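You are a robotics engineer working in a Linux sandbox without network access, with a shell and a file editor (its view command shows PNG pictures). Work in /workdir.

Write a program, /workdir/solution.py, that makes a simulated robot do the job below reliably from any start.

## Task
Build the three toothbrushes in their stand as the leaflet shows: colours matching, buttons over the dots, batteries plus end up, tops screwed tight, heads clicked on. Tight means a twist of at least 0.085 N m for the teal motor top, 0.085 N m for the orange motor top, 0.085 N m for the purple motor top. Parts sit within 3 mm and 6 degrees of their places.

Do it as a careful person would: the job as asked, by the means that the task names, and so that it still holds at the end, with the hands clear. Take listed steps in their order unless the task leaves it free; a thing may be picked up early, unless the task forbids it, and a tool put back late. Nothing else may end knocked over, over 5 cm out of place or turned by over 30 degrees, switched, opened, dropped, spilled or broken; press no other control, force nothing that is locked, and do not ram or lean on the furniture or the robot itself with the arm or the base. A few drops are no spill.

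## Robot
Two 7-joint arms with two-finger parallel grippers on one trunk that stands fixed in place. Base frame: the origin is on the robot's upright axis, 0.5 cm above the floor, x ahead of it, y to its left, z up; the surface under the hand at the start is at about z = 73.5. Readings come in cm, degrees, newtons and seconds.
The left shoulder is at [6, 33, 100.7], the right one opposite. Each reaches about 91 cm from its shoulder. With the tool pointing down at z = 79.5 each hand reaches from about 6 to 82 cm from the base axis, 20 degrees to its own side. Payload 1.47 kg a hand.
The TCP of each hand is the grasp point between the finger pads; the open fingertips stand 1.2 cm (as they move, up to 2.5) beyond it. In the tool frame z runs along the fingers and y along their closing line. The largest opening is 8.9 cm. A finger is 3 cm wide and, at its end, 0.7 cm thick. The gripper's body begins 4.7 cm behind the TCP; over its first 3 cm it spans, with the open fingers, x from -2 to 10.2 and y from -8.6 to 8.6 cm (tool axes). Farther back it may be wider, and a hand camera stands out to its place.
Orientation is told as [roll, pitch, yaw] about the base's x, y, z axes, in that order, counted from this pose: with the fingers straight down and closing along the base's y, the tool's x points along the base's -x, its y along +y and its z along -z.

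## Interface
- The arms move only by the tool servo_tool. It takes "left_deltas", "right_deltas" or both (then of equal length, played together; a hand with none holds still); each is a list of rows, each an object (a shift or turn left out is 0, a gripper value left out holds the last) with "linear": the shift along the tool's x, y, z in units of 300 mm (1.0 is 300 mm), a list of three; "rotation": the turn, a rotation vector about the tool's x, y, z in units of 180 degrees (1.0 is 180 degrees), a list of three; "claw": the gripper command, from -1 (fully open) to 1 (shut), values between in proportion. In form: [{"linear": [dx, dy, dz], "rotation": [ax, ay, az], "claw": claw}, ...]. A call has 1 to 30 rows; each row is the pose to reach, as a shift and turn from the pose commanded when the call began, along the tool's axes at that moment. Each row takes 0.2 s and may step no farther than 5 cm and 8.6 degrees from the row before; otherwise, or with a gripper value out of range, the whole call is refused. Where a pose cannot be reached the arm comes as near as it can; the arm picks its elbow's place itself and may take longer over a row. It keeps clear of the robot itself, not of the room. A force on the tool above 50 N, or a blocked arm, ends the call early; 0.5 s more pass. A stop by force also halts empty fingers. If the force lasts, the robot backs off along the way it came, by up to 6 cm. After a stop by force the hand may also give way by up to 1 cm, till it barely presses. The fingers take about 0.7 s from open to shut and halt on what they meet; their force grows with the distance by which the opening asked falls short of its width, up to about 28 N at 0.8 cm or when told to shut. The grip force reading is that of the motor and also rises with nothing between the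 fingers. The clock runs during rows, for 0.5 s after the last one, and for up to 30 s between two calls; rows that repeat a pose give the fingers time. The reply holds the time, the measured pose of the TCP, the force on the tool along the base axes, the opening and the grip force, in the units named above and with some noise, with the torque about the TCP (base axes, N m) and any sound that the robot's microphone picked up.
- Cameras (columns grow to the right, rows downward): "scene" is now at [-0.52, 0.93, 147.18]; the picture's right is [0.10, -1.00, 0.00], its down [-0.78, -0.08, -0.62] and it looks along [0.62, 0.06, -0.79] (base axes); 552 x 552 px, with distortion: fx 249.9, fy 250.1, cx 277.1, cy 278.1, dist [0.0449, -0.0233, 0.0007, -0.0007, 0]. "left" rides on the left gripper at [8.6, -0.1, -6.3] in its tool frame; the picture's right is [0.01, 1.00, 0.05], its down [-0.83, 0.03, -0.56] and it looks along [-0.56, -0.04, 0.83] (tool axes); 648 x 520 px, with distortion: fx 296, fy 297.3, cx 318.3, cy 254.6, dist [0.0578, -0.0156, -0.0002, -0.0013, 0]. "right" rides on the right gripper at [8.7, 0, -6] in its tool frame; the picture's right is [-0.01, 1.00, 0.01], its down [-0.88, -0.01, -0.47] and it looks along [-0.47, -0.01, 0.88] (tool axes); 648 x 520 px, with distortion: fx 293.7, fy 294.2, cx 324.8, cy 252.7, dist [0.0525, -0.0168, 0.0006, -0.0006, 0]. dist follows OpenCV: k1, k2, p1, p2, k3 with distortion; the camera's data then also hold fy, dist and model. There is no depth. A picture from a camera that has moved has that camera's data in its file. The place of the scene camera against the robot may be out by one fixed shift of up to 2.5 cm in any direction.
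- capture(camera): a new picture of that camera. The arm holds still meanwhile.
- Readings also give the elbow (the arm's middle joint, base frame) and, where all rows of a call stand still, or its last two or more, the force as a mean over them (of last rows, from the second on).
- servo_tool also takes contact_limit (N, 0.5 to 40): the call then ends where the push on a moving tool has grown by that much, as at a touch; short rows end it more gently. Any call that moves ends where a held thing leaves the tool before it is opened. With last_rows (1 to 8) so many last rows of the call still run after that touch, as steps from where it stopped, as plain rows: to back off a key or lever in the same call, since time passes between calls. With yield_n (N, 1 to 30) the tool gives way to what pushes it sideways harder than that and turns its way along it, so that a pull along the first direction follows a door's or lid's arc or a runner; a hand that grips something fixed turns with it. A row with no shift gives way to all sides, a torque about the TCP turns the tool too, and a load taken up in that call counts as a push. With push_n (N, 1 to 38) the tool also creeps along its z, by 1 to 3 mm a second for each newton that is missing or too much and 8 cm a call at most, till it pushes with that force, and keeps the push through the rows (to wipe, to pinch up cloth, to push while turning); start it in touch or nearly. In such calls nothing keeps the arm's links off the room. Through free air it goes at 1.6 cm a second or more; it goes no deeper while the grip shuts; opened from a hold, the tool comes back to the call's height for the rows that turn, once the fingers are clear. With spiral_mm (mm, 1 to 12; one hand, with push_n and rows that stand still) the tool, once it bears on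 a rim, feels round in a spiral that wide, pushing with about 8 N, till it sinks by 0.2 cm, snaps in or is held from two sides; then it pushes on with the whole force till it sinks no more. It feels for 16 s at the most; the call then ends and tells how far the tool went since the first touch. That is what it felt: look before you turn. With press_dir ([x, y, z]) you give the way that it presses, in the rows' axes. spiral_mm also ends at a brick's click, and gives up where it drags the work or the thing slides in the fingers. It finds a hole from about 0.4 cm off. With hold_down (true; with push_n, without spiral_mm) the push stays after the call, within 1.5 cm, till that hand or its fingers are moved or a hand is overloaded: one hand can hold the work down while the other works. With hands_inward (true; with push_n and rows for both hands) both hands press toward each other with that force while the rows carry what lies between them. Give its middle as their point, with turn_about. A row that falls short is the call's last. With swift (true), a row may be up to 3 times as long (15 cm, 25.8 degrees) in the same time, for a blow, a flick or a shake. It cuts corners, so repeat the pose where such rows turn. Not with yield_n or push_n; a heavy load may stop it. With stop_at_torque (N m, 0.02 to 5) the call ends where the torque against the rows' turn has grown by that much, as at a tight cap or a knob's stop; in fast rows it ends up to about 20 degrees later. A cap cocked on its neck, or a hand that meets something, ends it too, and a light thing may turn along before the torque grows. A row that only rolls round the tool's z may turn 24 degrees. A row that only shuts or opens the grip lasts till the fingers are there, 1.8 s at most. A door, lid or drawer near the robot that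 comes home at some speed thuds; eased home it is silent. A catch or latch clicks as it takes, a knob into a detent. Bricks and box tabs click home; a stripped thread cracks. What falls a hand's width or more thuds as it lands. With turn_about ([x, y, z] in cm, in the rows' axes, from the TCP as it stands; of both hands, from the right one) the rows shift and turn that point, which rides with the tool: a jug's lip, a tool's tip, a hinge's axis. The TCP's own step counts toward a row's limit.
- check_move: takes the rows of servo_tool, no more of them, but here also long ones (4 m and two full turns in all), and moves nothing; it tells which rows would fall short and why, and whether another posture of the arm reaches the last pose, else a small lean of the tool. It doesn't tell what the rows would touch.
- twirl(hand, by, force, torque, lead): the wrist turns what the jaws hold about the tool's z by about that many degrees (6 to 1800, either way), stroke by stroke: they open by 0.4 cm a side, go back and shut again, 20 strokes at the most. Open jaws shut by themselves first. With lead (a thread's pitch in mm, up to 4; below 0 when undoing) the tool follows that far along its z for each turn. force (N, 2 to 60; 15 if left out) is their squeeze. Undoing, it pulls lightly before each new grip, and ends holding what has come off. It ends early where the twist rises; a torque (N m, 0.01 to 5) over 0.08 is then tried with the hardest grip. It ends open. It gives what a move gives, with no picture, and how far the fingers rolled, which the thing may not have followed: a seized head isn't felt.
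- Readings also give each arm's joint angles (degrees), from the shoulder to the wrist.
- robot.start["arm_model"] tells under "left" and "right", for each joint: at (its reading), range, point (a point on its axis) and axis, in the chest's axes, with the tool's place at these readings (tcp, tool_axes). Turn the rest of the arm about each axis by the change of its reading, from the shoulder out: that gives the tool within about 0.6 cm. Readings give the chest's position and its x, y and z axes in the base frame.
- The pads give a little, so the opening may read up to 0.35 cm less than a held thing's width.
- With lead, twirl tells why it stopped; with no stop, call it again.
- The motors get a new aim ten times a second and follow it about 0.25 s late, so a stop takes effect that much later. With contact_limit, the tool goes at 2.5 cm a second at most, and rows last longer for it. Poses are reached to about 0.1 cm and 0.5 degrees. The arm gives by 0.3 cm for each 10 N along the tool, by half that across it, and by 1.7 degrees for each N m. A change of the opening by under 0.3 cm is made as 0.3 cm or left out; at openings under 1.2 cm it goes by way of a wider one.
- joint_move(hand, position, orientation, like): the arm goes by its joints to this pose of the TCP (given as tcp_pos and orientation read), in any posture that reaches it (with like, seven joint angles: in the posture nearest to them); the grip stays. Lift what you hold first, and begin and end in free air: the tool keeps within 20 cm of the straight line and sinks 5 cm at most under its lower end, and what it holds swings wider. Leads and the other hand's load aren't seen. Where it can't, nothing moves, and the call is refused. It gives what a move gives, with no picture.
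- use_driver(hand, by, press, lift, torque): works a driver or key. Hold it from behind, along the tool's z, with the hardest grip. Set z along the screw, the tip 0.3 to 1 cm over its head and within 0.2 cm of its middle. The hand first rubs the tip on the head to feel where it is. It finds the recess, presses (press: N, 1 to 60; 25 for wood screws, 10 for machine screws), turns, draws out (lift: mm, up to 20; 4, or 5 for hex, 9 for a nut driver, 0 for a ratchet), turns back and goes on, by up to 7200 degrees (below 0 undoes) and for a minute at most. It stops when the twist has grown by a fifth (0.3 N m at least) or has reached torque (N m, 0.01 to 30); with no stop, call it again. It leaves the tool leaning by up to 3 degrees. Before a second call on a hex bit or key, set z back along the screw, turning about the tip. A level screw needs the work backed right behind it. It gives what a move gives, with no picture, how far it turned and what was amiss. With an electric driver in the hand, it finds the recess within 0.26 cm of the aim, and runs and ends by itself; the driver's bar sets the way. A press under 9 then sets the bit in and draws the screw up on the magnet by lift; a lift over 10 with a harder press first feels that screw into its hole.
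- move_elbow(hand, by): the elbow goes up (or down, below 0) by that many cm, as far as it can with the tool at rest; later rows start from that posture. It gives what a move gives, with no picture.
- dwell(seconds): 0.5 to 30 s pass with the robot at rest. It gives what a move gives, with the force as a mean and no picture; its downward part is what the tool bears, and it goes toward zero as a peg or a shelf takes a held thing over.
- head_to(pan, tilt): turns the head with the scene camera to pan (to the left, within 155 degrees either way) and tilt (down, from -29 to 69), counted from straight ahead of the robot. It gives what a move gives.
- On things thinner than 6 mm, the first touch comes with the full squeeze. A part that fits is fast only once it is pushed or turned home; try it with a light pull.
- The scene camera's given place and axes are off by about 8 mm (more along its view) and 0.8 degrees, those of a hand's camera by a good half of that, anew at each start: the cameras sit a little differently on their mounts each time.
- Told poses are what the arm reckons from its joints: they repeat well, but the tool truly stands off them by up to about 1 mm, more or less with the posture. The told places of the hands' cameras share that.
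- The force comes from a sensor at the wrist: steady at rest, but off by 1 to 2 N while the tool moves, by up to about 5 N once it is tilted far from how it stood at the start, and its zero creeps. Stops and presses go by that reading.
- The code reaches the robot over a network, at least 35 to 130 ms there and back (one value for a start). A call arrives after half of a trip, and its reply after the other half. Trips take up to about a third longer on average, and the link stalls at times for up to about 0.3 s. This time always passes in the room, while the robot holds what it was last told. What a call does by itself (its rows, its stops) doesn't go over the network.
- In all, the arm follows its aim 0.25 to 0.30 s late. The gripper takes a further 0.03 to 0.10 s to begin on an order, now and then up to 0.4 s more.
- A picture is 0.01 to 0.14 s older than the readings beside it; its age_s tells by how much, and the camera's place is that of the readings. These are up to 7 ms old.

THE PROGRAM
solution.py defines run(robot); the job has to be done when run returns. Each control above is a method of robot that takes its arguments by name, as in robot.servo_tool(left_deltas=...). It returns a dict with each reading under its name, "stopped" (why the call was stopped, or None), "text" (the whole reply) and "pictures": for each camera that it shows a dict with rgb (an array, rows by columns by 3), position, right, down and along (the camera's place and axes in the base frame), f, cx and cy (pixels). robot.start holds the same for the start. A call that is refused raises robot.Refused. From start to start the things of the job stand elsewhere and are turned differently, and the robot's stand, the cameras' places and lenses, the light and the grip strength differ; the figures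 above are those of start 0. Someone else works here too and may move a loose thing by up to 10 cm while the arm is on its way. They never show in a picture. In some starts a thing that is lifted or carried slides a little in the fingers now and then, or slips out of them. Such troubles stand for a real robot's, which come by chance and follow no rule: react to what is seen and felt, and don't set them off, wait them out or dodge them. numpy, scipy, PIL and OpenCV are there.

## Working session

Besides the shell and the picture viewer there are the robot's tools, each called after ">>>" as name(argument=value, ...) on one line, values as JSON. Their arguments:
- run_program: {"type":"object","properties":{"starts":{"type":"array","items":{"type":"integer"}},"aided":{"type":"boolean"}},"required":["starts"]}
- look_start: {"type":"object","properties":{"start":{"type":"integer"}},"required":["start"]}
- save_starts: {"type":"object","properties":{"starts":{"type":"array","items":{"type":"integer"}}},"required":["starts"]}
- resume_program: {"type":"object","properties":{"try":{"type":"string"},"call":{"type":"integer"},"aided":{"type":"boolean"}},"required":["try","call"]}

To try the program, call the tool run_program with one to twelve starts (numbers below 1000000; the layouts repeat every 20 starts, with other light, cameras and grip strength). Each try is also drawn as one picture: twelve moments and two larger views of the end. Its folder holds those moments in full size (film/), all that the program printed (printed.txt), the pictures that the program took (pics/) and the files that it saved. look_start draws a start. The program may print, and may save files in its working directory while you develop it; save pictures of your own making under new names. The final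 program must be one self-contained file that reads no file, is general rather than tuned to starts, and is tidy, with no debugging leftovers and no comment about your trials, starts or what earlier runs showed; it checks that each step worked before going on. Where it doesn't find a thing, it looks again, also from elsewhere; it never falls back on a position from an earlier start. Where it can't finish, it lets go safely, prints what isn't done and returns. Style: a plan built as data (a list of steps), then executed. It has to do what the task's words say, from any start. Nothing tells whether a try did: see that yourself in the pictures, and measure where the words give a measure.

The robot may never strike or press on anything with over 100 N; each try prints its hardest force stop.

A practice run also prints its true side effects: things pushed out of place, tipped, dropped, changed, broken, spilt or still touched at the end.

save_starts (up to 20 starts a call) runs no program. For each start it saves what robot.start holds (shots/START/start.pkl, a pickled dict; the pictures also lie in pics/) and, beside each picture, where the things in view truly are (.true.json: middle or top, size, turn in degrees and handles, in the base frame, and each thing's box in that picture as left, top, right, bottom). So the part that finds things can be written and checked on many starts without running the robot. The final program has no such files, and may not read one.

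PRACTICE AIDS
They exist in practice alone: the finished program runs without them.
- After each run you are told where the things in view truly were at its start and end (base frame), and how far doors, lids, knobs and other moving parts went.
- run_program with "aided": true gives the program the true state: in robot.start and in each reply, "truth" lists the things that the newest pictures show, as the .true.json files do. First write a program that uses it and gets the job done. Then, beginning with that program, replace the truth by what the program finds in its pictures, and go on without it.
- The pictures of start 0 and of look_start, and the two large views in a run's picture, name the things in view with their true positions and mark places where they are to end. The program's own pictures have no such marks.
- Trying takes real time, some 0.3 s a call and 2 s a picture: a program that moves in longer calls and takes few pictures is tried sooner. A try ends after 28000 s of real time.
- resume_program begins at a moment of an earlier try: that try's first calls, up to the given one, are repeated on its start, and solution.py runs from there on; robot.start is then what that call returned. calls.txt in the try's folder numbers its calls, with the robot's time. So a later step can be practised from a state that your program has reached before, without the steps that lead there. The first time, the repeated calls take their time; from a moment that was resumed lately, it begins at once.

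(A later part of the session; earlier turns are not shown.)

```bash
cd /workdir && cat src/20_shapes.py src/35_world.py
```

```text
# -------------------------------------------------------------------- shapes
# The set's measures at scale 1. A part's frame lies in the middle of its foot, with z along
# its axis and -y to its front (button, bristles); the stand's lies under its middle socket.

COLOURS = ("teal", "orange", "purple")
PAINTS = (*COLOURS, "green")
PLATE, COLLAR, SOCKET_PITCH, DOT_OFFSET = 1.6, 3.6, 7.5, 2.8
THREAD_PITCH = 0.2
CLUTTER_HEIGHT = 5.4  # no wooden block is taller


@dataclass
class Measures:
    length: float
    painted: float  # the height of the middle of its coloured area
    seat: float  # the height of its foot over the handle's, once it is mounted
    sunk: float  # how far it goes into or over what carries it
    width: float  # where it is gripped
    grip_standing: float  # how far up from its foot the fingers end
    grip_lying: float  # the same for the middle of the fingertips, when it lies on its side


MEASURES = {
    "handle": Measures(7.4, 3.5, 0.0, 2.0, 2.45, 3.6, 3.8),
    "battery": Measures(5.0, 4.0, 3.6, 3.76, 1.4, 3.45, 2.0),
    "top": Measures(5.5, 1.1, 6.6, 2.0, 2.55, 0.5, 1.75),
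    "head": Measures(6.9, 1.8, 10.65, 1.45, 1.2, 4.6, 4.4),
}


def lathe(*rings):
    """The points of rings round the z axis, each (height, radius) or (height, x, y radius)."""
    angles = np.arange(32) * np.pi / 16
    return np.vstack([np.c_[ring[1] * np.cos(angles), ring[-1] * np.sin(angles), [ring[0]] * 32]
                      for ring in rings])


# Each kind of part as convex pieces: (finish, points). "paint" is the part's own colour.
SHAPES = {
    "handle": [("paint", lathe((0, 1.13, 0.86), (3.4, 1.23, 1.17))),
               ("paint", lathe((3.4, 1.22), (6.6, 1.22))),
               ("white", lathe((6.6, 0.98), (7.36, 0.98))),
               ("white", apply(shift(z=5.25) @ turn(x=90), lathe((1.15, 0.48), (1.32, 0.48))))],
    "battery": [("black", lathe((0, 0.7), (3.3, 0.7))),
                ("paint", lathe((3.3, 0.68), (4.7, 0.68))),
                ("white", lathe((4.7, 0.68), (4.87, 0.68)))],
    "top": [("paint", lathe((0, 1.12), (0.3, 1.3), (2.2, 1.27))),
            ("white", lathe((2.2, 1.27), (3.3, 1.1), (4.1, 0.7))),
            ("white", lathe((4.1, 0.15), (5.5, 0.15)))],
    "head": [("paint", lathe((0, 0.58), (1.0, 0.59), (3.3, 0.34))),
             ("paint", lathe((3.3, 0.34), (4.8, 0.27))),
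             ("paint", np.vstack([grid((-0.5, 0.5), (-0.07, 0.14), (4.84, 6.76)),
                                  grid((-0.39, 0.39), (-0.18, 0.25), (4.84, 6.76)),
                                  grid((-0.39, 0.39), (-0.07, 0.14), (4.73, 6.87))])),
             ("white", grid((-0.41, 0.41), (-1.1, -0.18), (4.86, 6.65)))],
}
HULLS = {kind: np.vstack([points for _, points in pieces]) for kind, pieces in SHAPES.items()}

# The ways in which a part can rest on the table; heads also stand on their block.
UPRIGHT = np.eye(4)
RESTS = {
    "handle": [UPRIGHT, shift(z=1.22) @ turn(y=90)],
    "battery": [UPRIGHT, shift(z=0.7) @ turn(y=90)],
    "top": [UPRIGHT, shift(z=1.58) @ turn(y=98.3)],
    "head": [UPRIGHT, *(shift(z=0.58) @ turn(y=tilt) @ turn(z=roll)
                        for tilt, roll in ((91, 0), (91, 180), (84, 90), (93, 270))),
             shift(z=1.2)],
}


# --------------------------------------------------------------------- world

# The share of a thing's edges that has to show for it to count as found, as found on its
# brush (where its neighbours hide much of it), and as still being where it was.
FOUND, FOUND_MOUNTED, STILL_THERE = 0.55, 0.45, 0.3
ASKEW = np.array([1, 1, 1, 15, 15, 0])  # the slack of a part that leans, in its own axes


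@dataclass(eq=False)
class Part:
    kind: str
    colour: str  # of the toothbrush that it belongs to
    pose: np.ndarray = None
    facing_known: bool = False
    mounted: bool = False
    screwed: float = 0.0  # the angle by which it was turned on its thread
    clicked: bool = False

    def __str__(self):
        return f"{self.colour} brush's {self.kind}"

    @property
    def paint(self):
        return "green" if self.kind == "battery" else self.colour

    @property
    def has_front(self):
        return self.kind in ("handle", "head")

    @property
    def standing(self):
        return self.pose[2, 2] > 0.8

    @property
    def upright(self):
        return self.pose[2, 2] > 0.99


def filled(*spans):
    """Points that fill a box."""
    return grid(*[np.linspace(low, high, int(1.9 + (high - low) / 1.2)) for low, high in spans])


def prism(points):
    """Points on the upright prism round a convex piece."""
    low, high = points[:, 2].min(), points[:, 2].max()
    ring = points[(points @ lathe((0, 1))[::4].T).argmax(0)] * [1, 1, 0]
    return np.vstack([ring + [0, 0, z] for z in np.linspace(low, high, 2 + int(high - low))])


class World:
    """What is known of the things on the table."""

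    def __init__(self):
        self.table = 73.5  # roughly, until it is measured
        self.scale = 1.0  # the set's size varies by some percent
        self.stand = None
        self.order = COLOURS  # of the dots along the stand's x
        self.leaflet = None  # the middle of its lower edge, with x away from its face
        self.blocks = []
        self.extent = None  # the outline of the area in which the things lie
        self.parts = {(kind, colour): Part(kind, colour) for kind in SHAPES for colour in COLOURS}

    def measures(self, part):
        return Measures(*self.scale * np.array(astuple(MEASURES[part.kind])))

    def socket(self, colour):
        along = SOCKET_PITCH * (self.order.index(colour) - 1)
        return self.stand @ shift(*self.scale * np.array([along, 0, PLATE]))

    def dot(self, colour):
        return apply(self.socket(colour), [0, -DOT_OFFSET * self.scale, 0])

    def brush(self, colour):
        """The parts mounted so far, from the handle up."""
        return [part for part in self.parts.values() if part.colour == colour and part.mounted]

    def known(self, *but):
        return [part for part in self.parts.values() if part.pose is not None and part not in but]

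    def middle(self, part):
        return apply(part.pose, [0, 0, self.measures(part).length / 2])

    def body(self, part):
        return apply(part.pose, self.scale * HULLS[part.kind])

    def pieces(self, part):
        """The part's convex pieces, without what is hidden inside its neighbours."""
        low, high, own = 0, np.inf, self.measures(part)
        if part.mounted:
            low = own.sunk * (part.kind in ("handle", "battery"))
            seats = [self.measures(other).seat - own.seat for other in self.brush(part.colour)[2:]]
            high = min([seat for seat in seats if seat > 0], default=np.inf)
        pieces = [(part.paint if finish == "paint" else finish,
                   np.clip(self.scale * points, [-np.inf, -np.inf, low], [np.inf, np.inf, high]))
                  for finish, points in SHAPES[part.kind]]
        return [piece for piece in pieces if np.ptp(piece[1][:, 2]) > 0.1]

    def carrier(self, part):
        """The part in or on which this one is mounted."""
        kind = {"battery": "handle", "top": "handle", "head": "top"}.get(part.kind)
        return self.parts.get((kind, part.colour))

    def seat(self, part):
        """The pose at which a part is to end."""
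        return self.socket(part.colour) @ shift(z=self.measures(part).seat)

    def collars(self):
        collar = self.scale * lathe((0, 1.8, 1.43), (COLLAR - PLATE, 1.8, 1.43))[::2]
        return [apply(self.socket(colour), collar) for colour in COLOURS]

    def obstacles(self, *but):
        """Points on everything that the hands have to keep clear of."""
        clouds = [np.zeros((0, 3)), *self.blocks]
        if self.leaflet is not None:
            face = filled((0, 0), (-22, 22), (0, 30))
            clouds.append(apply(self.leaflet @ shift(-0.5) @ turn(y=25), face))
        if self.stand is not None:
            plate = filled((-11.5, 11.5), (-4.4, 3.6), (0.5, PLATE - 0.1))
            clouds += [apply(self.stand, self.scale * plate), *self.collars()]
        clouds += [apply(part.pose, prism(points))
                   for part in self.known(*but) for _, points in self.pieces(part)]
        return np.vstack(clouds)

    def free_spots(self, part):
        """Spots on the table among the things, with the room round each."""
        spots = grid(np.arange(26, 76, 2), np.arange(-44, 45, 2))
        spots = spots[[cv2.pointPolygonTest(self.extent, spot, False) > 0 for spot in spots]]
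        rooms, _ = KDTree(self.obstacles(part)[:, :2]).query(spots)
        return spots[rooms > 3.5], rooms[rooms > 3.5]

    def on_leaflet(self, points):
        """Which points lie in the leaflet or behind it."""
        x, y, z = np.moveaxis(apply(inv(self.leaflet), points), -1, 0)
        return (x > 0.45 * z - 0.5) & (abs(y) < 22 + 0.6 * x)

    def find_stand(self, views):
        """Look for three dots in a row, with the sockets to one side of them."""
        marks = round_marks(views, self.table + PLATE, 0.25)
        spots = {colour: np.reshape([spot for _, name, spot in marks if name == colour], (-1, 3))
                 for colour in COLOURS}
        rows = []
        for order in permutations(COLOURS):
            for first, last in product(spots[order[0]], spots[order[2]]):
                if abs(norm(last - first) / (2 * SOCKET_PITCH) - 1) < 0.13:
                    votes = [(norm(spots[colour] - spot, axis=1) < 0.8).sum()
                             for colour, spot in zip(order, (first, (first + last) / 2, last))]
                    rows.append((np.prod(votes), order, first, last))
        votes, order, first, last = max(rows, key=itemgetter(0), default=[0] * 4)
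        if not votes:
            return False
        pose = shift(*(first + last) / 2) @ turn(z=heading(last - first))
        plate, ahead, behind = (self.tint(apply(pose, grid((-4, 4), [y], [0])), views)
                                for y in (0, -4, 4))
        if norm(ahead - plate) < norm(behind - plate):
            pose, order = pose @ turn(z=180), order[::-1]
        self.move_stand(pose @ shift(0, DOT_OFFSET * self.scale, -PLATE))
        self.order = order
        return True

    def move_stand(self, pose):
        for part in self.known():
            if part.mounted:
                part.pose = pose @ inv(self.stand) @ part.pose
        self.stand = pose

    def confirm_stand(self, views, *hiding):
        """Refine the stand's pose by its dots; false if they are in sight but not there."""
        dots = [(colour, self.scale * lathe((0, 0.73)) + apply(inv(self.stand), self.dot(colour)))
                for colour in COLOURS]
        hiding = [*hiding, *self.collars(), *map(self.body, self.known())]
        views = [view.without(hiding) for view in views]
        pose = fit(dots, self.stand, views, np.array([0.3, 0.3, 0, 0, 0, 1]))
        in_sight = sum(len(visible_edges(view, placed(dots, pose))[0]) for view in views)
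        dbg('stand', in_sight, support(dots, pose, views), (inv(self.stand) @ pose)[:2, 3], rotvec(inv(self.stand) @ pose)[2], versus_stand(pose, self))  #D
        if support(dots, pose, views) < FOUND:
            return in_sight < 15
        self.move_stand(pose)
        return True

    @staticmethod
    def tint(points, views):
        return np.median([sample(view.signals["white"], view.project(point[None]))
                          for view in views for point in points if view.shows(point)] or [0])

    def calibrate(self, views):
        """Fit the cameras' mounts and the stand's place and size to the dots in the views.

        Gives the views that agree with the result.
        """
        arms, stand = list(dict.fromkeys(view.arm for view in views)), self.stand
        marks = [(view, colour, view.project(spot))
                 for view, colour, spot in round_marks(views, self.table + PLATE, 0.05)
                 if norm(spot - self.dot(colour)) < 3]

        def misses(values):
            self.stand = stand @ shift(*values[:3]) @ turn(z=values[3])
            self.table, self.scale = self.stand[2, 3], 1 + values[4] / 20
            sags = {}  # each arm also stands a little off its readings
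            for arm, (place, axes, sag) in zip(arms, values[5:].reshape(-1, 3, 3)):
                arm.mount, sags[arm] = shift(*place * [0.5, 0.5, 1.4]) @ turn(*axes / 2), sag / 10
            return np.hstack([view.project(self.dot(colour) + sags[view.arm]) - pixel
                              for view, colour, pixel in marks] + [values[5:]])

        values = np.zeros(5 + 9 * len(arms))
        for loss in ("soft_l1", "cauchy"):
            values = least_squares(misses, values, loss=loss).x
        left = norm(misses(values)[:2 * len(marks)].reshape(-1, 2), axis=1)
        return {view for (view, _, _), miss in zip(marks, left) if miss < 1.5}

    def find_leaflet(self, views):
        def paper(view, pixels):
            whiteness = sample(view.signals["white"], pixels) - levels[view.arm]
            return whiteness + 0.2 * abs(edginess(view, pixels))

        levels = {arm: np.median([view.signals["white"] for view in views if view.arm is arm])
                  for arm in {view.arm for view in views}}
        self.leaflet = shift(z=self.table) @ find_sheet(table_map(views, self.table, paper), 42)

    def find_blocks(self, views):
        """Find the block under the heads, then the other, flat or on its side, by their tops."""
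        cells = map_cells(self.table)
        free = ~self.on_leaflet(cells) & (abs(apply(inv(self.stand), cells)) > [13, 5, 1]).any(2)
        low, high = (table_map(views, self.table + level, edginess) for level in (1.4, 4.9))
        pegged, plain = [(low, 5, 1.1)], [(low, 5, 2.6), (high, 1.8, CLUTTER_HEIGHT)]
        heads = [part for part in self.known() if part.kind == "head"]
        self.blocks = [apply(head.pose, lathe((0.7, 0.2), (1.4, 0.2))[::8]) for head in heads]
        for ways, parts, reach in ((pegged, heads, 5), (plain, self.known(), 30)):
            near = np.min([norm(cells - part.pose[:3, 3], axis=2) for part in parts], 0) < reach
            near &= (cells[..., 0] > 30) & (abs(cells[..., 1]) < 52)
            matches = [(*find_rectangle(edges * free, 15, width, near), width, height)
                       for edges, width, height in ways]
            _, pose, width, height = max(matches, key=lambda match: match[0] + match[3] / 30)
            box = filled((-8, 8), (-width / 2 - 0.2, width / 2 + 0.2), (0.5, height))
            self.blocks.append(apply(shift(z=self.table) @ pose, box))
            free &= (abs(apply(inv(pose), cells)[..., :2]) > [9, 4]).any(2)

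    def guesses(self, part, views, level):
        """Spots at which the views show the part's colour, each with the poses to try there."""
        def stain(view, pixels):
            signal = view.signals[part.paint]
            background = max(np.median(signal[::8, ::8]) + 0.04, 0)
            return np.maximum(sample(signal, pixels) - background, 0)

        for rest in RESTS[part.kind]:
            rest = shift(z=level) @ self.resting(rest)
            centre = apply(rest, [0, 0, self.measures(part).painted])
            cells, votes = map_cells(centre[2]), table_map(views, centre[2], stain)
            votes = cv2.GaussianBlur(votes, (0, 0), 2) - cv2.GaussianBlur(votes, (0, 0), 8)
            votes *= ~self.on_leaflet(cells) & ~self.taken(cells, part)
            yaws = [0] if abs(rest[2, 2]) > 0.9 and part.kind != "head" else range(0, 360, 30)
            for spot in cells[peaks(votes, 10 if len(yaws) == 1 else 5)]:
                yield spot, [turned_about(spot, yaw, shift(*spot - centre) @ rest) for yaw in yaws]

    def alike(self, part):
        return [other for other in self.known(part) if other.paint == part.paint]

    def taken(self, points, part):
        """Which points lie at another part of the same paint."""
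        return np.any([norm((points - self.middle(other))[..., :2], axis=-1) < 1.3
                       for other in self.alike(part)], axis=0)

    def resting(self, rest):
        return frame(rest[:3, :3], rest[:3, 3] * self.scale + [0, 0, self.table])

    def match(self, part, pose, views, slack):
        """Fit a part to the views, from this pose on: (score, pose)."""
        pieces, askew = self.pieces(part), slack is ASKEW
        if askew:
            for reaches in ((12, 12, 12), REACHES):
                pivot = pose @ shift(z=self.measures(part).length / 2)
                pose = fit(pieces, pose, views, slack, reaches, pivot)
        else:
            pose = fit(pieces, pose, views, slack)
        return support(pieces, pose, views) - 0.1 * askew, pose

    def sightings(self, part, views, level, slack):
        """The part's matches at all likely spots, were it to rest this high over the table."""
        pieces, half = self.pieces(part), self.measures(part).length / 2
        for spot, poses in self.guesses(part, views, level):
            around = spot + grid((-1, 1), (-1, 1), [0])
            near = sorted((view for view in views if view.shows(around).all()),
                          key=lambda view: norm(view.place - spot))[:4]
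            if near:
                for pose in sorted(poses, key=lambda pose: -support(pieces, pose, near, 7))[:2]:
                    score, pose = self.match(part, pose, near, slack)
                    if not self.taken(apply(pose, [0, 0, half]), part):
                        yield score, pose

    def search(self, part, views):
        """Look for a loose part on the table, or else on the things there; true if it is found."""
        part.pose, part.facing_known = None, False
        views = [view.without(map(self.body, self.alike(part))) for view in views]
        for level, slack in ((0, self.slack(part, 1)), (0.7, ASKEW), (1.5, ASKEW)):
            sightings = self.sightings(part, views, level, slack)
            score, pose = max(sightings, key=itemgetter(0), default=(0, None))
            dbg('search', part, level, len(views), score, score and versus(part, pose, self))  #D
            if score > FOUND:
                part.pose = pose
                return True
        return False

    @staticmethod
    def slack(part, across):
        """How far a resting part may be off: heads stand on a block of uncertain height."""
        return np.array([across, across, 0.15 if part.kind == "head" else 0.04, 0, 0, 20])

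    def find_things(self, views):
        self.find_leaflet(views)
        for part in self.parts.values():
            if part.pose is None:
                self.search(part, views)
        self.find_blocks(views)
        points = self.obstacles()
        self.extent = cv2.convexHull(np.float32(points[points[:, 2] < self.table + 2, :2]))

    def clear_views(self, part, views, *hiding):
        """The views without the things that stand between the camera and a part."""
        def nearer(view):
            far = norm((self.middle(part) - view.place)[:2]) - 1
            return [self.body(other) for other in self.known(part)
                    if norm((self.middle(other) - view.place)[:2]) < far]

        return [view.without([*hiding, *nearer(view)]) for view in views]

    def still_there(self, part, view, *hiding):
        pieces, (view,) = self.pieces(part), self.clear_views(part, [view], *hiding)
        hidden = len(visible_edges(view, placed(pieces, part.pose))[0]) < 25
        dbg('there', part, hidden, support(pieces, part.pose, [view], 4), versus(part, part.pose, self))  #D
        return hidden or support(pieces, part.pose, [view], 4) > STILL_THERE

    def confirm(self, part, views, slack):
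        """Refine a part's pose; false if the views do not show it thereabouts."""
        views = self.clear_views(part, views)
        enough = FOUND_MOUNTED if part.mounted else FOUND
        matches = [self.match(part, part.pose, views, slack)]
        if matches[0][0] < enough or not part.upright:
            reverse = part.pose @ shift(z=self.measures(part).length) @ turn(y=180)
            matches += [self.match(part, pose @ shift(z=z), views, ASKEW)
                        for pose, z in product((part.pose, reverse), (0, -1, 1))]
        score, pose = max(matches, key=itemgetter(0))
        dbg('confirm', part, len(views), matches[0][0], score, 'ASKEW' * bool(score > matches[0][0]), 'moved', (pose - part.pose)[:3, 3], rotvec(pose @ inv(part.pose)), versus(part, pose, self))  #D
        if score < enough:
            return False
        part.pose = pose
        return True

    def find_front(self, part, views):
        """Turn a standing part's pose till its button or bristles are where the views show them."""
        def shows_front(pose):
            return part.kind == "head" or any(self.shows_button(part, pose, view) for view in views)

        pieces, views = self.pieces(part), self.clear_views(part, views)
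        pose = max(spun(part.pose, 15),
                   key=lambda pose: support(pieces, pose, views, 4) + shows_front(pose))
        for reaches in ((6, 6, 4), (4, 4, 3)):
            pose = fit(pieces, pose, views, self.slack(part, 0.3), reaches)
        part.pose, part.facing_known = pose, shows_front(pose)
        dbg('front', part, part.facing_known, versus(part, part.pose, self))  #D

    def shows_button(self, handle, pose, view):
        spots = apply(pose, self.scale * grid([0], [-1.27], (5.25, 4.2, 6.2)))
        button, *paint = sample(view.signals[handle.colour], view.project(spots))
        in_sight = view.shows(spots).all() and apply(inv(pose), view.place)[1] < -3
        return in_sight and button < min(paint) - 0.08
```

```bash
cd /workdir && cat dev/harness.py; cat dg sm; ls runs | tail -20
```

```text
# ===== development harness (not part of the final file)
import pickle as _pickle, time as _time
_LOG=[]
class _Proxy:
    def __init__(s,r): s._r=r; s.start=r.start; s.Refused=r.Refused; _LOG.append(('start',{},_strip(r.start)))
    def __getattr__(s,n):
        def f(**k):
            try: rep=getattr(s._r,n)(**k)
            except s.Refused as e:
                dbg('REFUSED',n,e,k.get('like') and np.array(k['like'])); raise
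            _LOG.append((n,k,_strip(rep)))
            if rep.get('heard') and rep['heard']!='snap': dbg('HEARD',rep['heard'])
            if rep.get('stopped') and 'as much as was asked' not in rep['stopped']: dbg('STOP',n,rep['stopped'])
            return rep
        return f
def _strip(r):
    d={k:v for k,v in r.items() if k not in('pictures','text')}
    d['pictures']={c:{a:b for a,b in p.items() if a!='rgb'} for c,p in r.get('pictures',{}).items()}
    return d
_DBG=[]
def dbg(*a):
    t=next((l[2]['t'] for l in _LOG[::-1] if 't' in l[2]),0)
    with np.printoptions(precision=2,suppress=True,linewidth=200,legacy='1.25'):
        _DBG.append(f'[{len(_LOG)-1} {t:.0f}s] '+' '.join(f'{x:.2f}' if isinstance(x,(float,np.floating)) else str(x) for x in a))
    if globals().get('_ECHO'): print(_DBG[-1])
_run=run
def run(robot):
    t=_time.time()
    try: _run(_Proxy(robot))
    except Exception as e:
        import traceback; dbg('CRASH',traceback.format_exc(-3)); print('CRASH',repr(e)[:100])
    finally:
        if not globals().get('_ECHO'):
            dbg('real s',_time.time()-t,'cpu',_time.process_time())
            _pickle.dump(_LOG,open('log.pkl','wb')); open('dbg.txt','w').write('\n'.join(_DBG)+'\n')
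def _truth(name,near=None):
    for n,k,r in _LOG[::-1]:
        c=[t for t in r.get('truth') or [] if t['name']==name]
        if c: return min(c,key=lambda t:norm(near-t['centre'])) if near is not None else c[0]
        if n=='capture': return None
_N={'handle':'{} toothbrush handle','battery':'toothbrush battery','top':'{} motor top','head':'{} brush head'}
def versus(part,pose,w):
    mid=apply(pose,w.scale*np.array({'handle':[0,0,3.7],'battery':[0,0,2.5],'top':[0,0,2.75],'head':[0,-.25,3.43]}[part.kind]))
    t=_truth(_N[part.kind].format(part.colour),mid)
    if not t: return ''
    return f"ERR{np.round(mid-t['centre'],2)}"+(f" yaw {wrap(heading(pose[:,0])-t['yaw']):.1f}" if part.has_front else '')+f" tilt {np.degrees(np.arccos(min(1,pose[2,2]))):.1f}/{t.get('tilt')}"
def versus_stand(pose,w):
    t=_truth('toothbrush stand')
    if not t: return ''
    return f"ERR{np.round(apply(pose,w.scale*np.array([0,-.4,1.8]))-t['centre'],2)} yaw {wrap(heading(pose[:,0])-t['yaw']):.1f} scale {t['size'][0]/23:.3f}"
def yaws(c):
    return [(t['yaw'],t['centre'][2],t.get('tilt')) for t in (_truth(n) for n in(f'{c} motor top',f'{c} toothbrush handle','toothbrush stand')) if t]
_CK={}
def checkpoint(a,step):
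    dbg('==',step.words,'cpu',round(_time.process_time()))
    d=dict(a.world.__dict__); d['parts']={k:dict(p.__dict__) for k,p in a.world.parts.items()}; d.pop('dbg2',0)
    _CK[len(_LOG)-1]=_pickle.dumps((step.words,d,[x.mount for x in a.arms])); _pickle.dump(_CK,open('ck.pkl','wb'))
    open('dbg.txt','w').write('\n'.join(_DBG)+'\n')
def resumed(a):
    if not globals().get('_RESUME'): return None
    words,d,m=_pickle.loads(bytes.fromhex(_RESUME)); P=d.pop('parts'); a.world.__dict__.update(d)
    for k,p in a.world.parts.items(): p.__dict__.update(P[k])
    for x,mm in zip(a.arms,m): x.mount=mm
    plan=assembly_plan(a.world); i=[s.words for s in plan].index(words)
    return plan[i:i+_STEPS]
def _chaos():
    S={}
    def rng(a):
        if 'r' not in S:
            seed=int(abs(_LOG[0][2]['left_tcp_pos'][0])*100+_LOG[0][2]['pictures']['left']['f']*10); S['r']=np.random.default_rng(seed); S['on']=S['r'].random()<_CHAOS
        return S['r']
    def jolt(a,part,p):
        r=rng(a); w=a.world
        if not S['on'] or r.random()>p: return
        d=turn(z=r.uniform(0,360))[:3,0]*r.uniform(2,10); ang=r.uniform(-15,15)
        if part is None: w.move_stand(shift(*d)@turned_about(w.stand[:3,3],ang,w.stand))
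        elif part.pose is not None and not part.mounted: part.pose=shift(*d)@turned_about(part.pose[:3,3],ang,part.pose)
        else: return
        dbg('CHAOS',part or 'stand',d,ang)
    loc=Assembler.locate
    def locate(a,part):
        jolt(a,part,.1); ok=loc(a,part); jolt(a,part,.1); jolt(a,None,.12*(part.kind in('handle','battery'))); return ok
    Assembler.locate=locate
    ins=Assembler.inspect
    def inspect(a,part):
        jolt(a,None,.03); return ins(a,part)
    Assembler.inspect=inspect

def _fumble(a,part,arm,r,share):
    """let the held part fall, somewhere between its place and the stand"""
    d=(a.world.stand-arm.pose)[:3,3]*[1,1,0]; d=d*min(share,8/norm(d)) if share<1 else d*0
    up=max(0,10-arm.height(arm.pose))*(norm(d)>.5)
    if up: arm.rise(up)
    if norm(d)>.5: arm.slide(shift(*d)@arm.aim)
    arm.set_gap(arm.gap+.8); arm.link('dwell',seconds=.5); arm.set_gap(0); dbg('FUMBLE',part,d)
def _droptest():
    pick,seton,close=Assembler.pick,Assembler.set_on,Assembler.close_on
    def _pick(a,part,grip):
        pick(a,part,grip); r=np.random.default_rng(len(_LOG))
        if not getattr(part,'_dropped',0) and r.random()<(.85 if part.kind=='head' else .08):
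            part._dropped=1; _fumble(a,part,grip.arm,r,r.choice([0,0,r.uniform(0,.15),r.uniform(0,.5)])); raise Setback('fumbled')
    def _seton(a,part,grip):
        r=np.random.default_rng(len(_LOG)+9999)
        if not getattr(part,'_dropped',0) and r.random()<.12:
            part._dropped=1; a.bring(grip.arm,grip.hover,grip.posture); d=r.choice([0,.5,2.5])*turn(z=r.uniform(0,360))[:3,0]
            if norm(d): grip.arm.slide(shift(*d)@grip.arm.aim)
            dbg('OVERSEAT',d); _fumble(a,part,grip.arm,r,1); raise Setback('fumbled')
        seton(a,part,grip)
    def _close(a,part,grip):
        if not part.standing and grip.width<2:
            arm,tool=grip.arm,grip.pose@grip.grasp
            if not arm.slide(tool,step=.5,contact_limit=6):
                arm.slide(shift(z=-1)@tool,step=.1,contact_limit=3); dbg('TOUCH',part,grip.lean,arm.over(tool),arm.height(arm.pose),arm.read('wrist_force')); arm.rise(1)
        close(a,part,grip)
    Assembler.pick=_pick
    _p=print
    globals().update(print=lambda t,*a:None if t.startswith('Could') else _p(t[:80]))
def _holdtest():
    pick=Assembler.pick
    def _pick(a,part,grip):
        r=np.random.default_rng(len(_LOG)); d=np.zeros(3)
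        if not getattr(part,'_jolted',0) and part.standing and (part.kind=='head' or r.random()<.4):
            part._jolted=1; k=r.integers(3) if part.kind=='head' else 0
            if k!=1: d[2]=r.uniform(.25,.7)
            if k: d+=r.uniform(.28,.42)*(grip.hover[:3,0]*[1,1,0])*r.choice([-1,1])
            dbg('HOLDJOLT',part,d)
        pick(a,part,replace(grip,pose=shift(*d)@grip.pose))
    Assembler.pick=_pick
    _p=print
    globals().update(print=lambda t,*a:None if t.startswith('Could') else _p(t[:80]))
#!/bin/bash
# dg run from to
awk -v a=$2 -v b=$3 '{n=substr($1,2)+0; if(n>=a&&n<=b)print}' /workdir/runs/$1*/dbg.txt | grep -v -E "\] (turn|stand) " | sed "s/ brush's//" | cut -c1-${4:-190}
#!/bin/bash
# summary of runs
for d in /workdir/runs/$1*; do echo "=== ${d##*/}"; grep -E "${2:-SETBACK|SLID|SPIRAL|NUDGE|STOP|HEARD|CRASH|REFUSED|fingertips}" $d/dbg.txt | grep -v -E "torque grew|it sank" | sed "s/ brush's//" | cut -c1-${3:-200}; done
030_start179
031_start1020
031_start2041
031_start212
031_start213
031_start214
031_start215
031_start216
031_start217
031_start218
031_start219
031_start3062
031_start4083
032_start212
033_start223
033_start224
033_start232
033_start233
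033_start236
033_start237
```

```bash
cd /workdir && grep -n -E "HOLDJOLT|SLID|lowered|NUDGE|SETBACK|hold |gripped" runs/033_start224/dbg.txt | sed "s/ brush's//" | cut -c1-260 | sed -n '30,100p'
```

```text
75:[216 343s] NUDGE purple handle [ 0.04 -0.14  2.22] [-4.0, -5.0, 9.9]
76:[219 344s] hold purple handle [0.74 0.74 0.  ] [0. 0. 0.] 0.00 before ERR[ 0.02 -0.04  0.36] yaw -0.7 tilt 0.1/0 after ERR[ 0.02 -0.04  0.36] yaw -0.7 tilt 0.1/0
77:[221 351s] lowered purple handle [0.01 0.12 0.35] [0.0, 0.5, 0.7] ERR[0.03 0.01 0.3 ] yaw -0.7 tilt 0.6/1
78:[222 353s] NUDGE purple handle [0.05 0.15 0.34] [-2.5, -1.8, 10.4]
79:[225 355s] hold purple handle [0.68 0.68 0.  ] [0. 0. 0.] 0.00 before ERR[-0.05 -0.01  0.35] yaw -0.7 tilt 0.9/1 after ERR[-0.05 -0.01  0.35] yaw -0.7 tilt 0.9/1
80:[227 359s] lowered purple handle [-0.06 -0.13  2.39] [-0.6, 0.3, 0.6] ERR[ 0.02 -0.03  0.34] yaw -0.2 tilt 0.1/0
81:[228 361s] NUDGE purple handle [-0.19 -0.08  0.36] [-4.5, -1.9, 6.1]
82:[231 363s] hold purple handle [0.67 0.76 1.71] [0. 0. 0.] 0.00 before ERR[-0.01  0.01  0.36] yaw -0.2 tilt 0.3/1 after ERR[-0.01  0.01  0.36] yaw -0.2 tilt 0.3/1
83:[233 370s] lowered purple handle [ 0.18 -0.07  0.36] [1.2, 0.0, 0.9] ERR[-0.05 -0.04  0.31] yaw -0.8 tilt 0.7/1
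84:[234 373s] NUDGE purple handle [ 0.21 -0.05  0.36] [-1.4, -3.4, 10.6]
85:[237 374s] hold purple handle [0.6  0.77 1.72] [0. 0. 0.] 0.00 before ERR[ 0.03 -0.06  0.36] yaw -0.8 tilt 0.8/1 after ERR[ 0.03 -0.06  0.36] yaw -0.8 tilt 0.8/1
86:[239 381s] lowered purple handle [-0.13  0.11  0.43] [0.2, 1.7, -0.3] ERR[ 0.02 -0.06  0.38] yaw -0.8 tilt 0.5/2
87:[240 384s] NUDGE purple handle [-0.07  0.2   0.35] [-3.7, 0.5, 9.4]
88:[243 385s] hold purple handle [0.71 0.73 1.51] [0. 0. 0.] 0.00 before ERR[ 0.06 -0.04  0.32] yaw -0.8 tilt 0.4/1 after ERR[ 0.06 -0.04  0.32] yaw -0.8 tilt 0.4/1
89:[245 390s] lowered purple handle [ 0.   -0.11  2.41] [0.0, 0.0, 0.0] ERR[0.02 0.01 0.36] yaw -0.8 tilt 0.1/1
90:[246 392s] NUDGE purple handle [ 0.01 -0.21  2.29] [-3.8, -4.6, 9.9]
91:[249 394s] hold purple handle [0.62 0.66 1.09] [0. 0. 0.] 0.00 before ERR[ 0.06 -0.    0.32] yaw -0.8 tilt 0.1/1 after ERR[ 0.06 -0.    0.32] yaw -0.8 tilt 0.1/1
92:[249 394s] SETBACK the purple handle did not go down to its seat
94:[263 412s] hold purple handle [0.53 0.53 0.  ] [0. 0. 0.] 0.00 before ERR[0.03 0.01 0.34] yaw -4.8 tilt 0.1/1 after ERR[0.03 0.01 0.34] yaw -4.8 tilt 0.1/1
95:[265 419s] lowered purple handle [0.04 0.   0.37] [0.5, 0.0, 0.3] ERR[ 0.04 -0.    0.31] yaw -4.8 tilt 0.1/1
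101:[285 451s] gripped ERR[0.   0.01 0.09] yaw -0.6 tilt 0.3/0
102:[291 460s] hold purple handle [0.69 0.7  0.84] [0. 0. 0.] 0.00 before ERR[-0.03  0.01  0.09] yaw -0.9 tilt 0.1/0 after ERR[-0.03  0.01  0.09] yaw -0.9 tilt 0.1/0
104:[293 468s] lowered purple handle [ 0.   -0.02  0.06] [0.3, -0.1, 0.8] ERR[ 0.03 -0.01  0.11] yaw -0.9 tilt 0.1/0
112:[310 494s] HOLDJOLT teal battery [0.  0.  0.5]
115:[318 508s] gripped ERR[ 0.02 -0.08  0.48] tilt 0.2/0
116:[323 514s] hold teal battery [0.76 0.76 0.  ] [0. 0. 0.] 0.00 before ERR[-0.04 -0.06  0.47] tilt 0.1/0 after ERR[-0.04 -0.06  0.47] tilt 0.1/0
118:[325 523s] lowered teal battery [ 0.04 -0.01  0.53] [-0.1, 0.4, 2.1] ERR[-0.01 -0.08  0.53] tilt 0.1/0
127:[350 558s] gripped ERR[ 0.01 -0.08 -0.06] tilt 0.1/1
128:[355 564s] hold orange battery [0.86 0.86 0.  ] [0. 0. 0.] 0.00 before ERR[-0.01 -0.08 -0.02] tilt 0.2/1 after ERR[-0.01 -0.08 -0.02] tilt 0.2/1
130:[357 573s] lowered orange battery [ 0.02 -0.03  0.39] [0.1, 0.2, -0.4] ERR[ 0.   -0.01 -0.01] tilt 0.2/1
139:[383 611s] gripped ERR[ 0.   -0.05 -0.06] tilt 0.0/0
140:[388 617s] hold purple battery [0.68 0.77 1.04] [0. 0. 0.] 0.00 before ERR[ 0.   -0.08 -0.08] tilt 0.1/0 after ERR[ 0.   -0.08 -0.08] tilt 0.1/0
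142:[390 626s] lowered purple battery [0.04 0.02 0.4 ] [0.4, 0.2, 0.0] ERR[-0.05 -0.08 -0.1 ] tilt 0.1/0
151:[414 660s] gripped ERR[0.01 0.03 0.04] tilt 98.1/99
154:[423 670s] SLID teal top [ 0.19  0.26 11.11] [-0.18  0.   -0.3 ] 0.00 before ERR[ 0.34 -0.03  0.43] tilt 0.1/2 after ERR[-0.01 -0.01  0.4 ] tilt 0.1/2
156:[425 677s] lowered teal top [-0.03 -0.02  0.77] [-0.3, -0.8, -0.8] ERR[0.01 0.02 0.34] tilt 0.1/1
157:[426 680s] NUDGE teal top [ 0.04 -0.01  0.73] [-1.7, -1.7, 9.4]
158:[429 681s] hold teal top [0.67 0.7  1.06] [0. 0. 0.] 0.00 before ERR[-0.01 -0.07  0.4 ] tilt 0.1/0 after ERR[-0.01 -0.07  0.4 ] tilt 0.1/0
159:[431 687s] lowered teal top [ 0.06 -0.03  0.76] [1.2, -1.1, -1.7] ERR[-0.07 -0.02  0.31] tilt 0.4/1
160:[432 690s] NUDGE teal top [ 0.   -0.02  0.73] [0.5, -1.8, 9.3]
161:[435 692s] hold teal top [0.61 0.61 0.  ] [0. 0. 0.] 0.00 before ERR[-0.05 -0.    0.35] tilt 0.4/0 after ERR[-0.05 -0.    0.35] tilt 0.4/0
162:[437 698s] lowered teal top [0.01 0.08 0.76] [0.2, -0.7, -1.1] ERR[-0.04 -0.01  0.31] tilt 0.6/0
163:[438 700s] NUDGE teal top [-0.    0.07  0.72] [-0.3, -0.8, 11.2]
164:[441 702s] hold teal top [0.75 0.75 0.  ] [0. 0. 0.] 0.00 before ERR[-0.05 -0.05  0.37] tilt 0.5/0 after ERR[-0.05 -0.05  0.37] tilt 0.5/0
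165:[443 708s] lowered teal top [-0.04 -0.08  0.77] [-0.1, -0.6, -1.1] ERR[-0.    0.01  0.31] tilt 0.7/1
166:[444 710s] NUDGE teal top [-0.05 -0.08  0.72] [-1.7, -1.7, 9.4]
167:[447 712s] hold teal top [0.79 0.79 0.  ] [0. 0. 0.] 0.00 before ERR[-0.06 -0.    0.37] tilt 0.7/1 after ERR[-0.06 -0.    0.37] tilt 0.7/1
168:[449 718s] lowered teal top [0.1  0.07 0.76] [0.4, -0.8, -0.8] ERR[-0.06 -0.01  0.32] tilt 0.2/0
169:[450 721s] NUDGE teal top [0.09 0.08 0.74] [0.1, -2.2, 9.1]
170:[453 723s] hold teal top [0.73 0.78 0.92] [0. 0. 0.] 0.00 before ERR[ 0.03 -0.03  0.39] tilt 0.5/0 after ERR[ 0.03 -0.03  0.39] tilt 0.5/0
171:[455 729s] lowered teal top [-0.09 -0.    0.78] [-0.4, 0.0, -1.2] ERR[-0.06  0.03  0.32] tilt 1.0/1
172:[456 731s] NUDGE teal top [-0.07  0.06  0.72] [-1.9, -0.2, 9.2]
173:[459 733s] hold teal top [0.75 0.77 0.9 ] [0. 0. 0.] 0.00 before ERR[-0.01 -0.05  0.4 ] tilt 0.4/1 after ERR[-0.01 -0.05  0.4 ] tilt 0.4/1
174:[461 739s] lowered teal top [ 0.07 -0.16  0.76] [1.3, -1.1, -1.2] ERR[-0.05  0.03  0.31] tilt 0.4/1
175:[462 742s] NUDGE teal top [ 0.02 -0.14  0.72] [0.1, -2.4, 9.5]
176:[465 743s] hold teal top [0.8  0.81 0.31] [0. 0. 0.] 0.00 before ERR[-0.02 -0.05  0.36] tilt 0.5/1 after ERR[-0.02 -0.05  0.36] tilt 0.5/1
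177:[467 750s] lowered teal top [0.09 0.09 0.77] [1.2, -0.2, -1.7] ERR[0.01 0.01 0.32] tilt 0.5/0
178:[468 752s] NUDGE teal top [0.06 0.13 0.74] [0.4, -0.3, 9.3]
179:[471 754s] hold teal top [0.7  0.75 0.55] [0. 0. 0.] 0.00 before ERR[-0.05 -0.05  0.37] tilt 0.6/0 after ERR[-0.05 -0.05  0.37] tilt 0.6/0
180:[473 760s] lowered teal top [-0.11 -0.1   0.77] [-0.8, -0.9, -1.8] ERR[-0.    0.05  0.32] tilt 0.7/1
181:[474 762s] NUDGE teal top [-0.1  -0.09  0.73] [-2.5, -1.9, 9.0]
182:[477 764s] hold teal top [0.68 0.76 0.79] [0. 0. 0.] 0.00 before ERR[-0.07 -0.05  0.36] tilt 0.6/1 after ERR[-0.07 -0.05  0.36] tilt 0.6/1
183:[479 770s] lowered teal top [ 0.09 -0.03  0.77] [0.8, -1.2, -0.7] ERR[-0.05  0.04  0.33] tilt 0.4/1
184:[480 772s] NUDGE teal top [ 0.09 -0.06  0.73] [0.1, -2.6, 9.6]
185:[483 774s] hold teal top [0.71 0.74 0.89] [0. 0. 0.] 0.00 before ERR[-0.04  0.01  0.36] tilt 0.2/1 after ERR[-0.04  0.01  0.36] tilt 0.2/1
186:[485 780s] lowered teal top [-0.09  0.17  0.78] [-0.3, 0.6, -1.8] ERR[-0.02  0.03  0.32] tilt 0.7/0
187:[486 783s] NUDGE teal top [-0.04  0.16  0.7 ] [-1.8, 0.0, 9.2]
188:[489 785s] hold teal top [0.72 0.73 0.43] [0. 0. 0.] 0.00 before ERR[-0.03 -0.03  0.4 ] tilt 0.7/1 after ERR[-0.03 -0.03  0.4 ] tilt 0.7/1
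189:[491 791s] lowered teal top [ 0.   -0.18  0.74] [-0.4, -1.9, -1.7] ERR[-0.06 -0.02  0.29] tilt 0.8/1
190:[492 793s] NUDGE teal top [-0.01 -0.2   0.7 ] [-2.3, -3.9, 9.3]
191:[495 795s] hold teal top [0.76 0.76 0.  ] [0. 0. 0.] 0.00 before ERR[-0.02 -0.02  0.34] tilt 0.7/1 after ERR[-0.02 -0.02  0.34] tilt 0.7/1
```

```bash
cd /workdir && grep -n "def slippage" -A60 src/30_vision.py; cat src/50_planning.py | sed -n 1,120p
```

```text
210:def slippage(pieces, before, after):
211-    """The move that a held thing has made between two views; all is in the tool's frame."""
212-    pixels = np.argwhere(before.open_area & (norm(before.edges, axis=2) > 0.25))[:, ::-1]
213-    points = before.on_pieces(pixels, placed(pieces, before.tool))
214-    points = points[::1 + len(points) // 500]
215-    edges, points = sample(before.edges, before.project(points)), apply(inv(before.tool), points)
216-
217-    def likeness(move, shifts):
218-        pixels = after.project(apply(after.tool, apply(move, points) + shifts[:, None]))
219-        return (sample(after.edges, pixels) * edges).sum((1, 2)) / (1 + (edges ** 2).sum())
220-
221-    shifts, best = 0.06 * grid(range(-16, 17), [0], range(-22, 23)), (-np.inf, None)
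222-    aside = [norm(np.cross(shifts, view.tool[2, :3]), axis=1) for view in (before, after)]
223-    doubts = norm(shifts, axis=1) / 20 + np.minimum(*aside) / 3  # things slide with their weight
224-    for angle in range(-16, 17):
225-        swivel = shift(z=TIP - 1) @ turn(y=angle) @ shift(z=1 - TIP)
226-        scores = likeness(swivel, shifts) - doubts - abs(angle) / 100
227-        if scores.max() > best[0]:
228-            best = (scores.max(), shift(*shifts[scores.argmax()]) @ swivel)
229-    pixels = [after.project(apply(after.tool @ move, points)) for move in (np.eye(4), best[1])]
230-    slippage.dbg = [likeness(np.eye(4), np.zeros((1, 3)))[0], best[0], norm(pixels[1] - pixels[0], axis=1).mean()]  #D
231-    return best[1] if norm(pixels[1] - pixels[0], axis=1).sum() > 3 * len(points) else np.eye(4)
232-
233-
234-def round_marks(views, height, unround):
235-    """The dot-like patches in the views, taken to lie at this height: (view, colour, middle)."""
236-    marks = []
237-    for view, colour, level in product(views, COLOURS, (0.12, 0.2, 0.28)):
238-        for outline in view.blobs(colour, level):
239-            rim = view.on_level(outline, height)
240-            middle, _ = patch(rim)
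241-            radii = norm(rim - middle, axis=1)
242-            if 0.45 < radii.mean() < 1 and radii.std() < unround * radii.mean():
243-                marks.append((view, colour, middle))
244-    return marks


# ------------------------------------------------------------------ planning

LIFT = 6.5  # how far over a resting part the hand comes and goes
OPENING = 1.5  # how much wider than a part the fingers open
LOOKING_GAP = 6.0
DETOUR = 2.0  # the cost of setting a part down on the way
LEANS = (0, 15, 30, 45, 55, 65, 75, 85, 98, 110, 125)  # of the fingers from a part's axis


@dataclass
class Grip:
    """A way for a hand to hold a part."""
    arm: Arm
    lean: float  # above 0 the camera is on the side of the part's tip
    grasp: np.ndarray  # the tool's pose in the part's frame
    width: float  # of the part between the pads
    cost: float
    pose: np.ndarray = None  # of the part
    lift: float = 0.0
    posture: np.ndarray = None  # of the arm, that much higher
    before: "Grip" = None  # the same grip where the part was before

    @property
    def hover(self):
        return shift(z=self.lift) @ self.pose @ self.grasp


def cheapest(grips, count):
    """The best grips, no two of them with the same hand and lean."""
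    best = {}
    for grip in sorted(grips, key=lambda grip: grip.cost):
        best.setdefault((grip.arm, grip.lean), grip)
    return list(best.values())[:count]


class Planner:
    """Chooses grips, places to set parts down, and places to look from."""

    def __init__(self, world, arms):
        self.world, self.arms = world, arms

    def grips(self, part, rest):
        """The ways to take hold of a part that rests like this."""
        size, standing = self.world.measures(part), rest[2, 2] > 0.8
        pads = hand_boxes(size.width + OPENING)[:4]
        leans = {side * lean for lean in LEANS for side in (1, -1) if lean < 70 or not standing}
        sides = [(turn(z=spin), 0) for spin in range(0, 360, 15)]
        if part.kind == "head":  # by its flats; where things are near, off centre or by its foot
            sides = [(side @ shift(z=along), -along)
                     for side, _ in sides for along in (-3, -4.2) if not standing]
            for spin, off in product(range(0, 360, 90), (0, -0.7, 0.7) if standing else [0]):
                sides.append((shift(y=-0.42) @ turn(z=spin) @ shift(off),
                              abs(off) + 0.7 * (spin % 180 == 0)))
        for lean, (side, extra) in product(sorted(leans), sides):
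            sine, cosine = np.sin(np.radians(lean)), np.cos(np.radians(lean))
            fingers = turn(y=lean) @ DOWN @ shift(z=-TIP)
            upward, rolled = (rest @ side)[2, :2] * np.sign(lean)
            if standing:
                tips = shift(-sine, 0, size.grip_standing + PAD * abs(sine))
                cost = abs(lean) / 20 + extra
            elif upward > 0.75 and abs(rolled) < 0.14:  # as far round it as the table allows
                depth = size.width / 2 - 0.1 - PAD * abs(cosine)
                tips = shift(-np.sign(lean) * depth, 0, size.grip_lying)
                short = self.world.table + 0.25 - lowest(rest @ side @ tips @ fingers, pads)[0]
                tips = shift(np.sign(lean) * max(short, 0) / upward) @ tips
                cost = abs(abs(lean) - 70) / 40 + 0.5 * (lean < 0)
            else:
                continue
            for arm in self.arms:
                yield Grip(arm, lean, side @ tips @ fingers, size.width, cost)

    def end_grips(self, part):
        """Grips by both ends, for a lying part that has no room at its sides."""
        length = self.world.measures(part).length
        for arm, lean, side, off in product(self.arms, (0, -8, 8, -15, 15), (-90, 90),
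                                            (0, -0.7, 0.7, -1.3, 1.3)):
            tool = (shift(*self.world.middle(part)) @ turn(z=heading(part.pose[:, 2]) + side)
                    @ turn(y=lean) @ DOWN @ shift(off))
            tool[2, 3] += self.world.table + 0.2 - lowest(tool, hand_boxes(length))[0]
            yield Grip(arm, lean, inv(part.pose) @ tool, length, 4 + abs(lean) / 15 + 2 * abs(off))

    def at(self, part, grips, poses, seated=False, lift=LIFT):
        """Those of the grips that are possible with the part at any of the poses."""
        obstacles = self.world.obstacles(part, *self.world.brush(part.colour) * seated)
        groups, possible = {}, []
        for grip, pose in product(grips, poses):
            groups.setdefault((grip.arm, grip.width), []).append((grip, pose))
        for (arm, width), pairs in groups.items():
            rated = arm.rate([pose @ grip.grasp for grip, pose in pairs],
                             hand_boxes(width + OPENING), obstacles, lift)
            possible += [replace(grip, cost=grip.cost + cost, pose=pose, lift=lift, posture=posture,
                                 before=grip)
                         for (grip, pose), cost, posture in zip(pairs, *rated) if cost < np.inf]
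        return possible

    def at_seat(self, part, grips):
        seats = spun(self.world.seat(part), 360 if part.has_front else 15)
        grips = [grip for grip in grips if grip.width == self.world.measures(part).width]
        return self.at(part, grips if part.has_front else cheapest(grips, 40), seats, seated=True,
                       lift=self.world.measures(part).sunk + 2)

    def spots(self, part, start):
        """Some roomy spots on the way to the stand, if possible in reach of both hands."""
        spots, rooms = self.world.free_spots(part)
        way = norm(spots - start[:2], axis=1) + norm(spots - self.world.stand[:2, 3], axis=1)
        far = np.max([norm(spots - arm.chain.shoulder[:2], axis=1) for arm in self.arms], axis=0)
        costs, chosen = way / 20 - np.minimum(rooms, 9) + np.maximum(far - 60, 0) / 2, []
        for spot in spots[np.argsort(costs)]:
            if all(norm(spot - other) > 7 for other in chosen):
                chosen.append(spot)
        return chosen[:8]

    def stopovers(self, part, rest, start):
        """Poses at which to set a part down so that it rests like this, the best first."""
        middle = apply(rest, [0, 0, self.world.measures(part).length / 2]) * [1, 1, 0]
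        return [shift(*spot) @ turn(z=yaw) @ shift(*-middle) @ rest
                for spot in self.spots(part, start) for yaw in range(0, 360, 45)]
```

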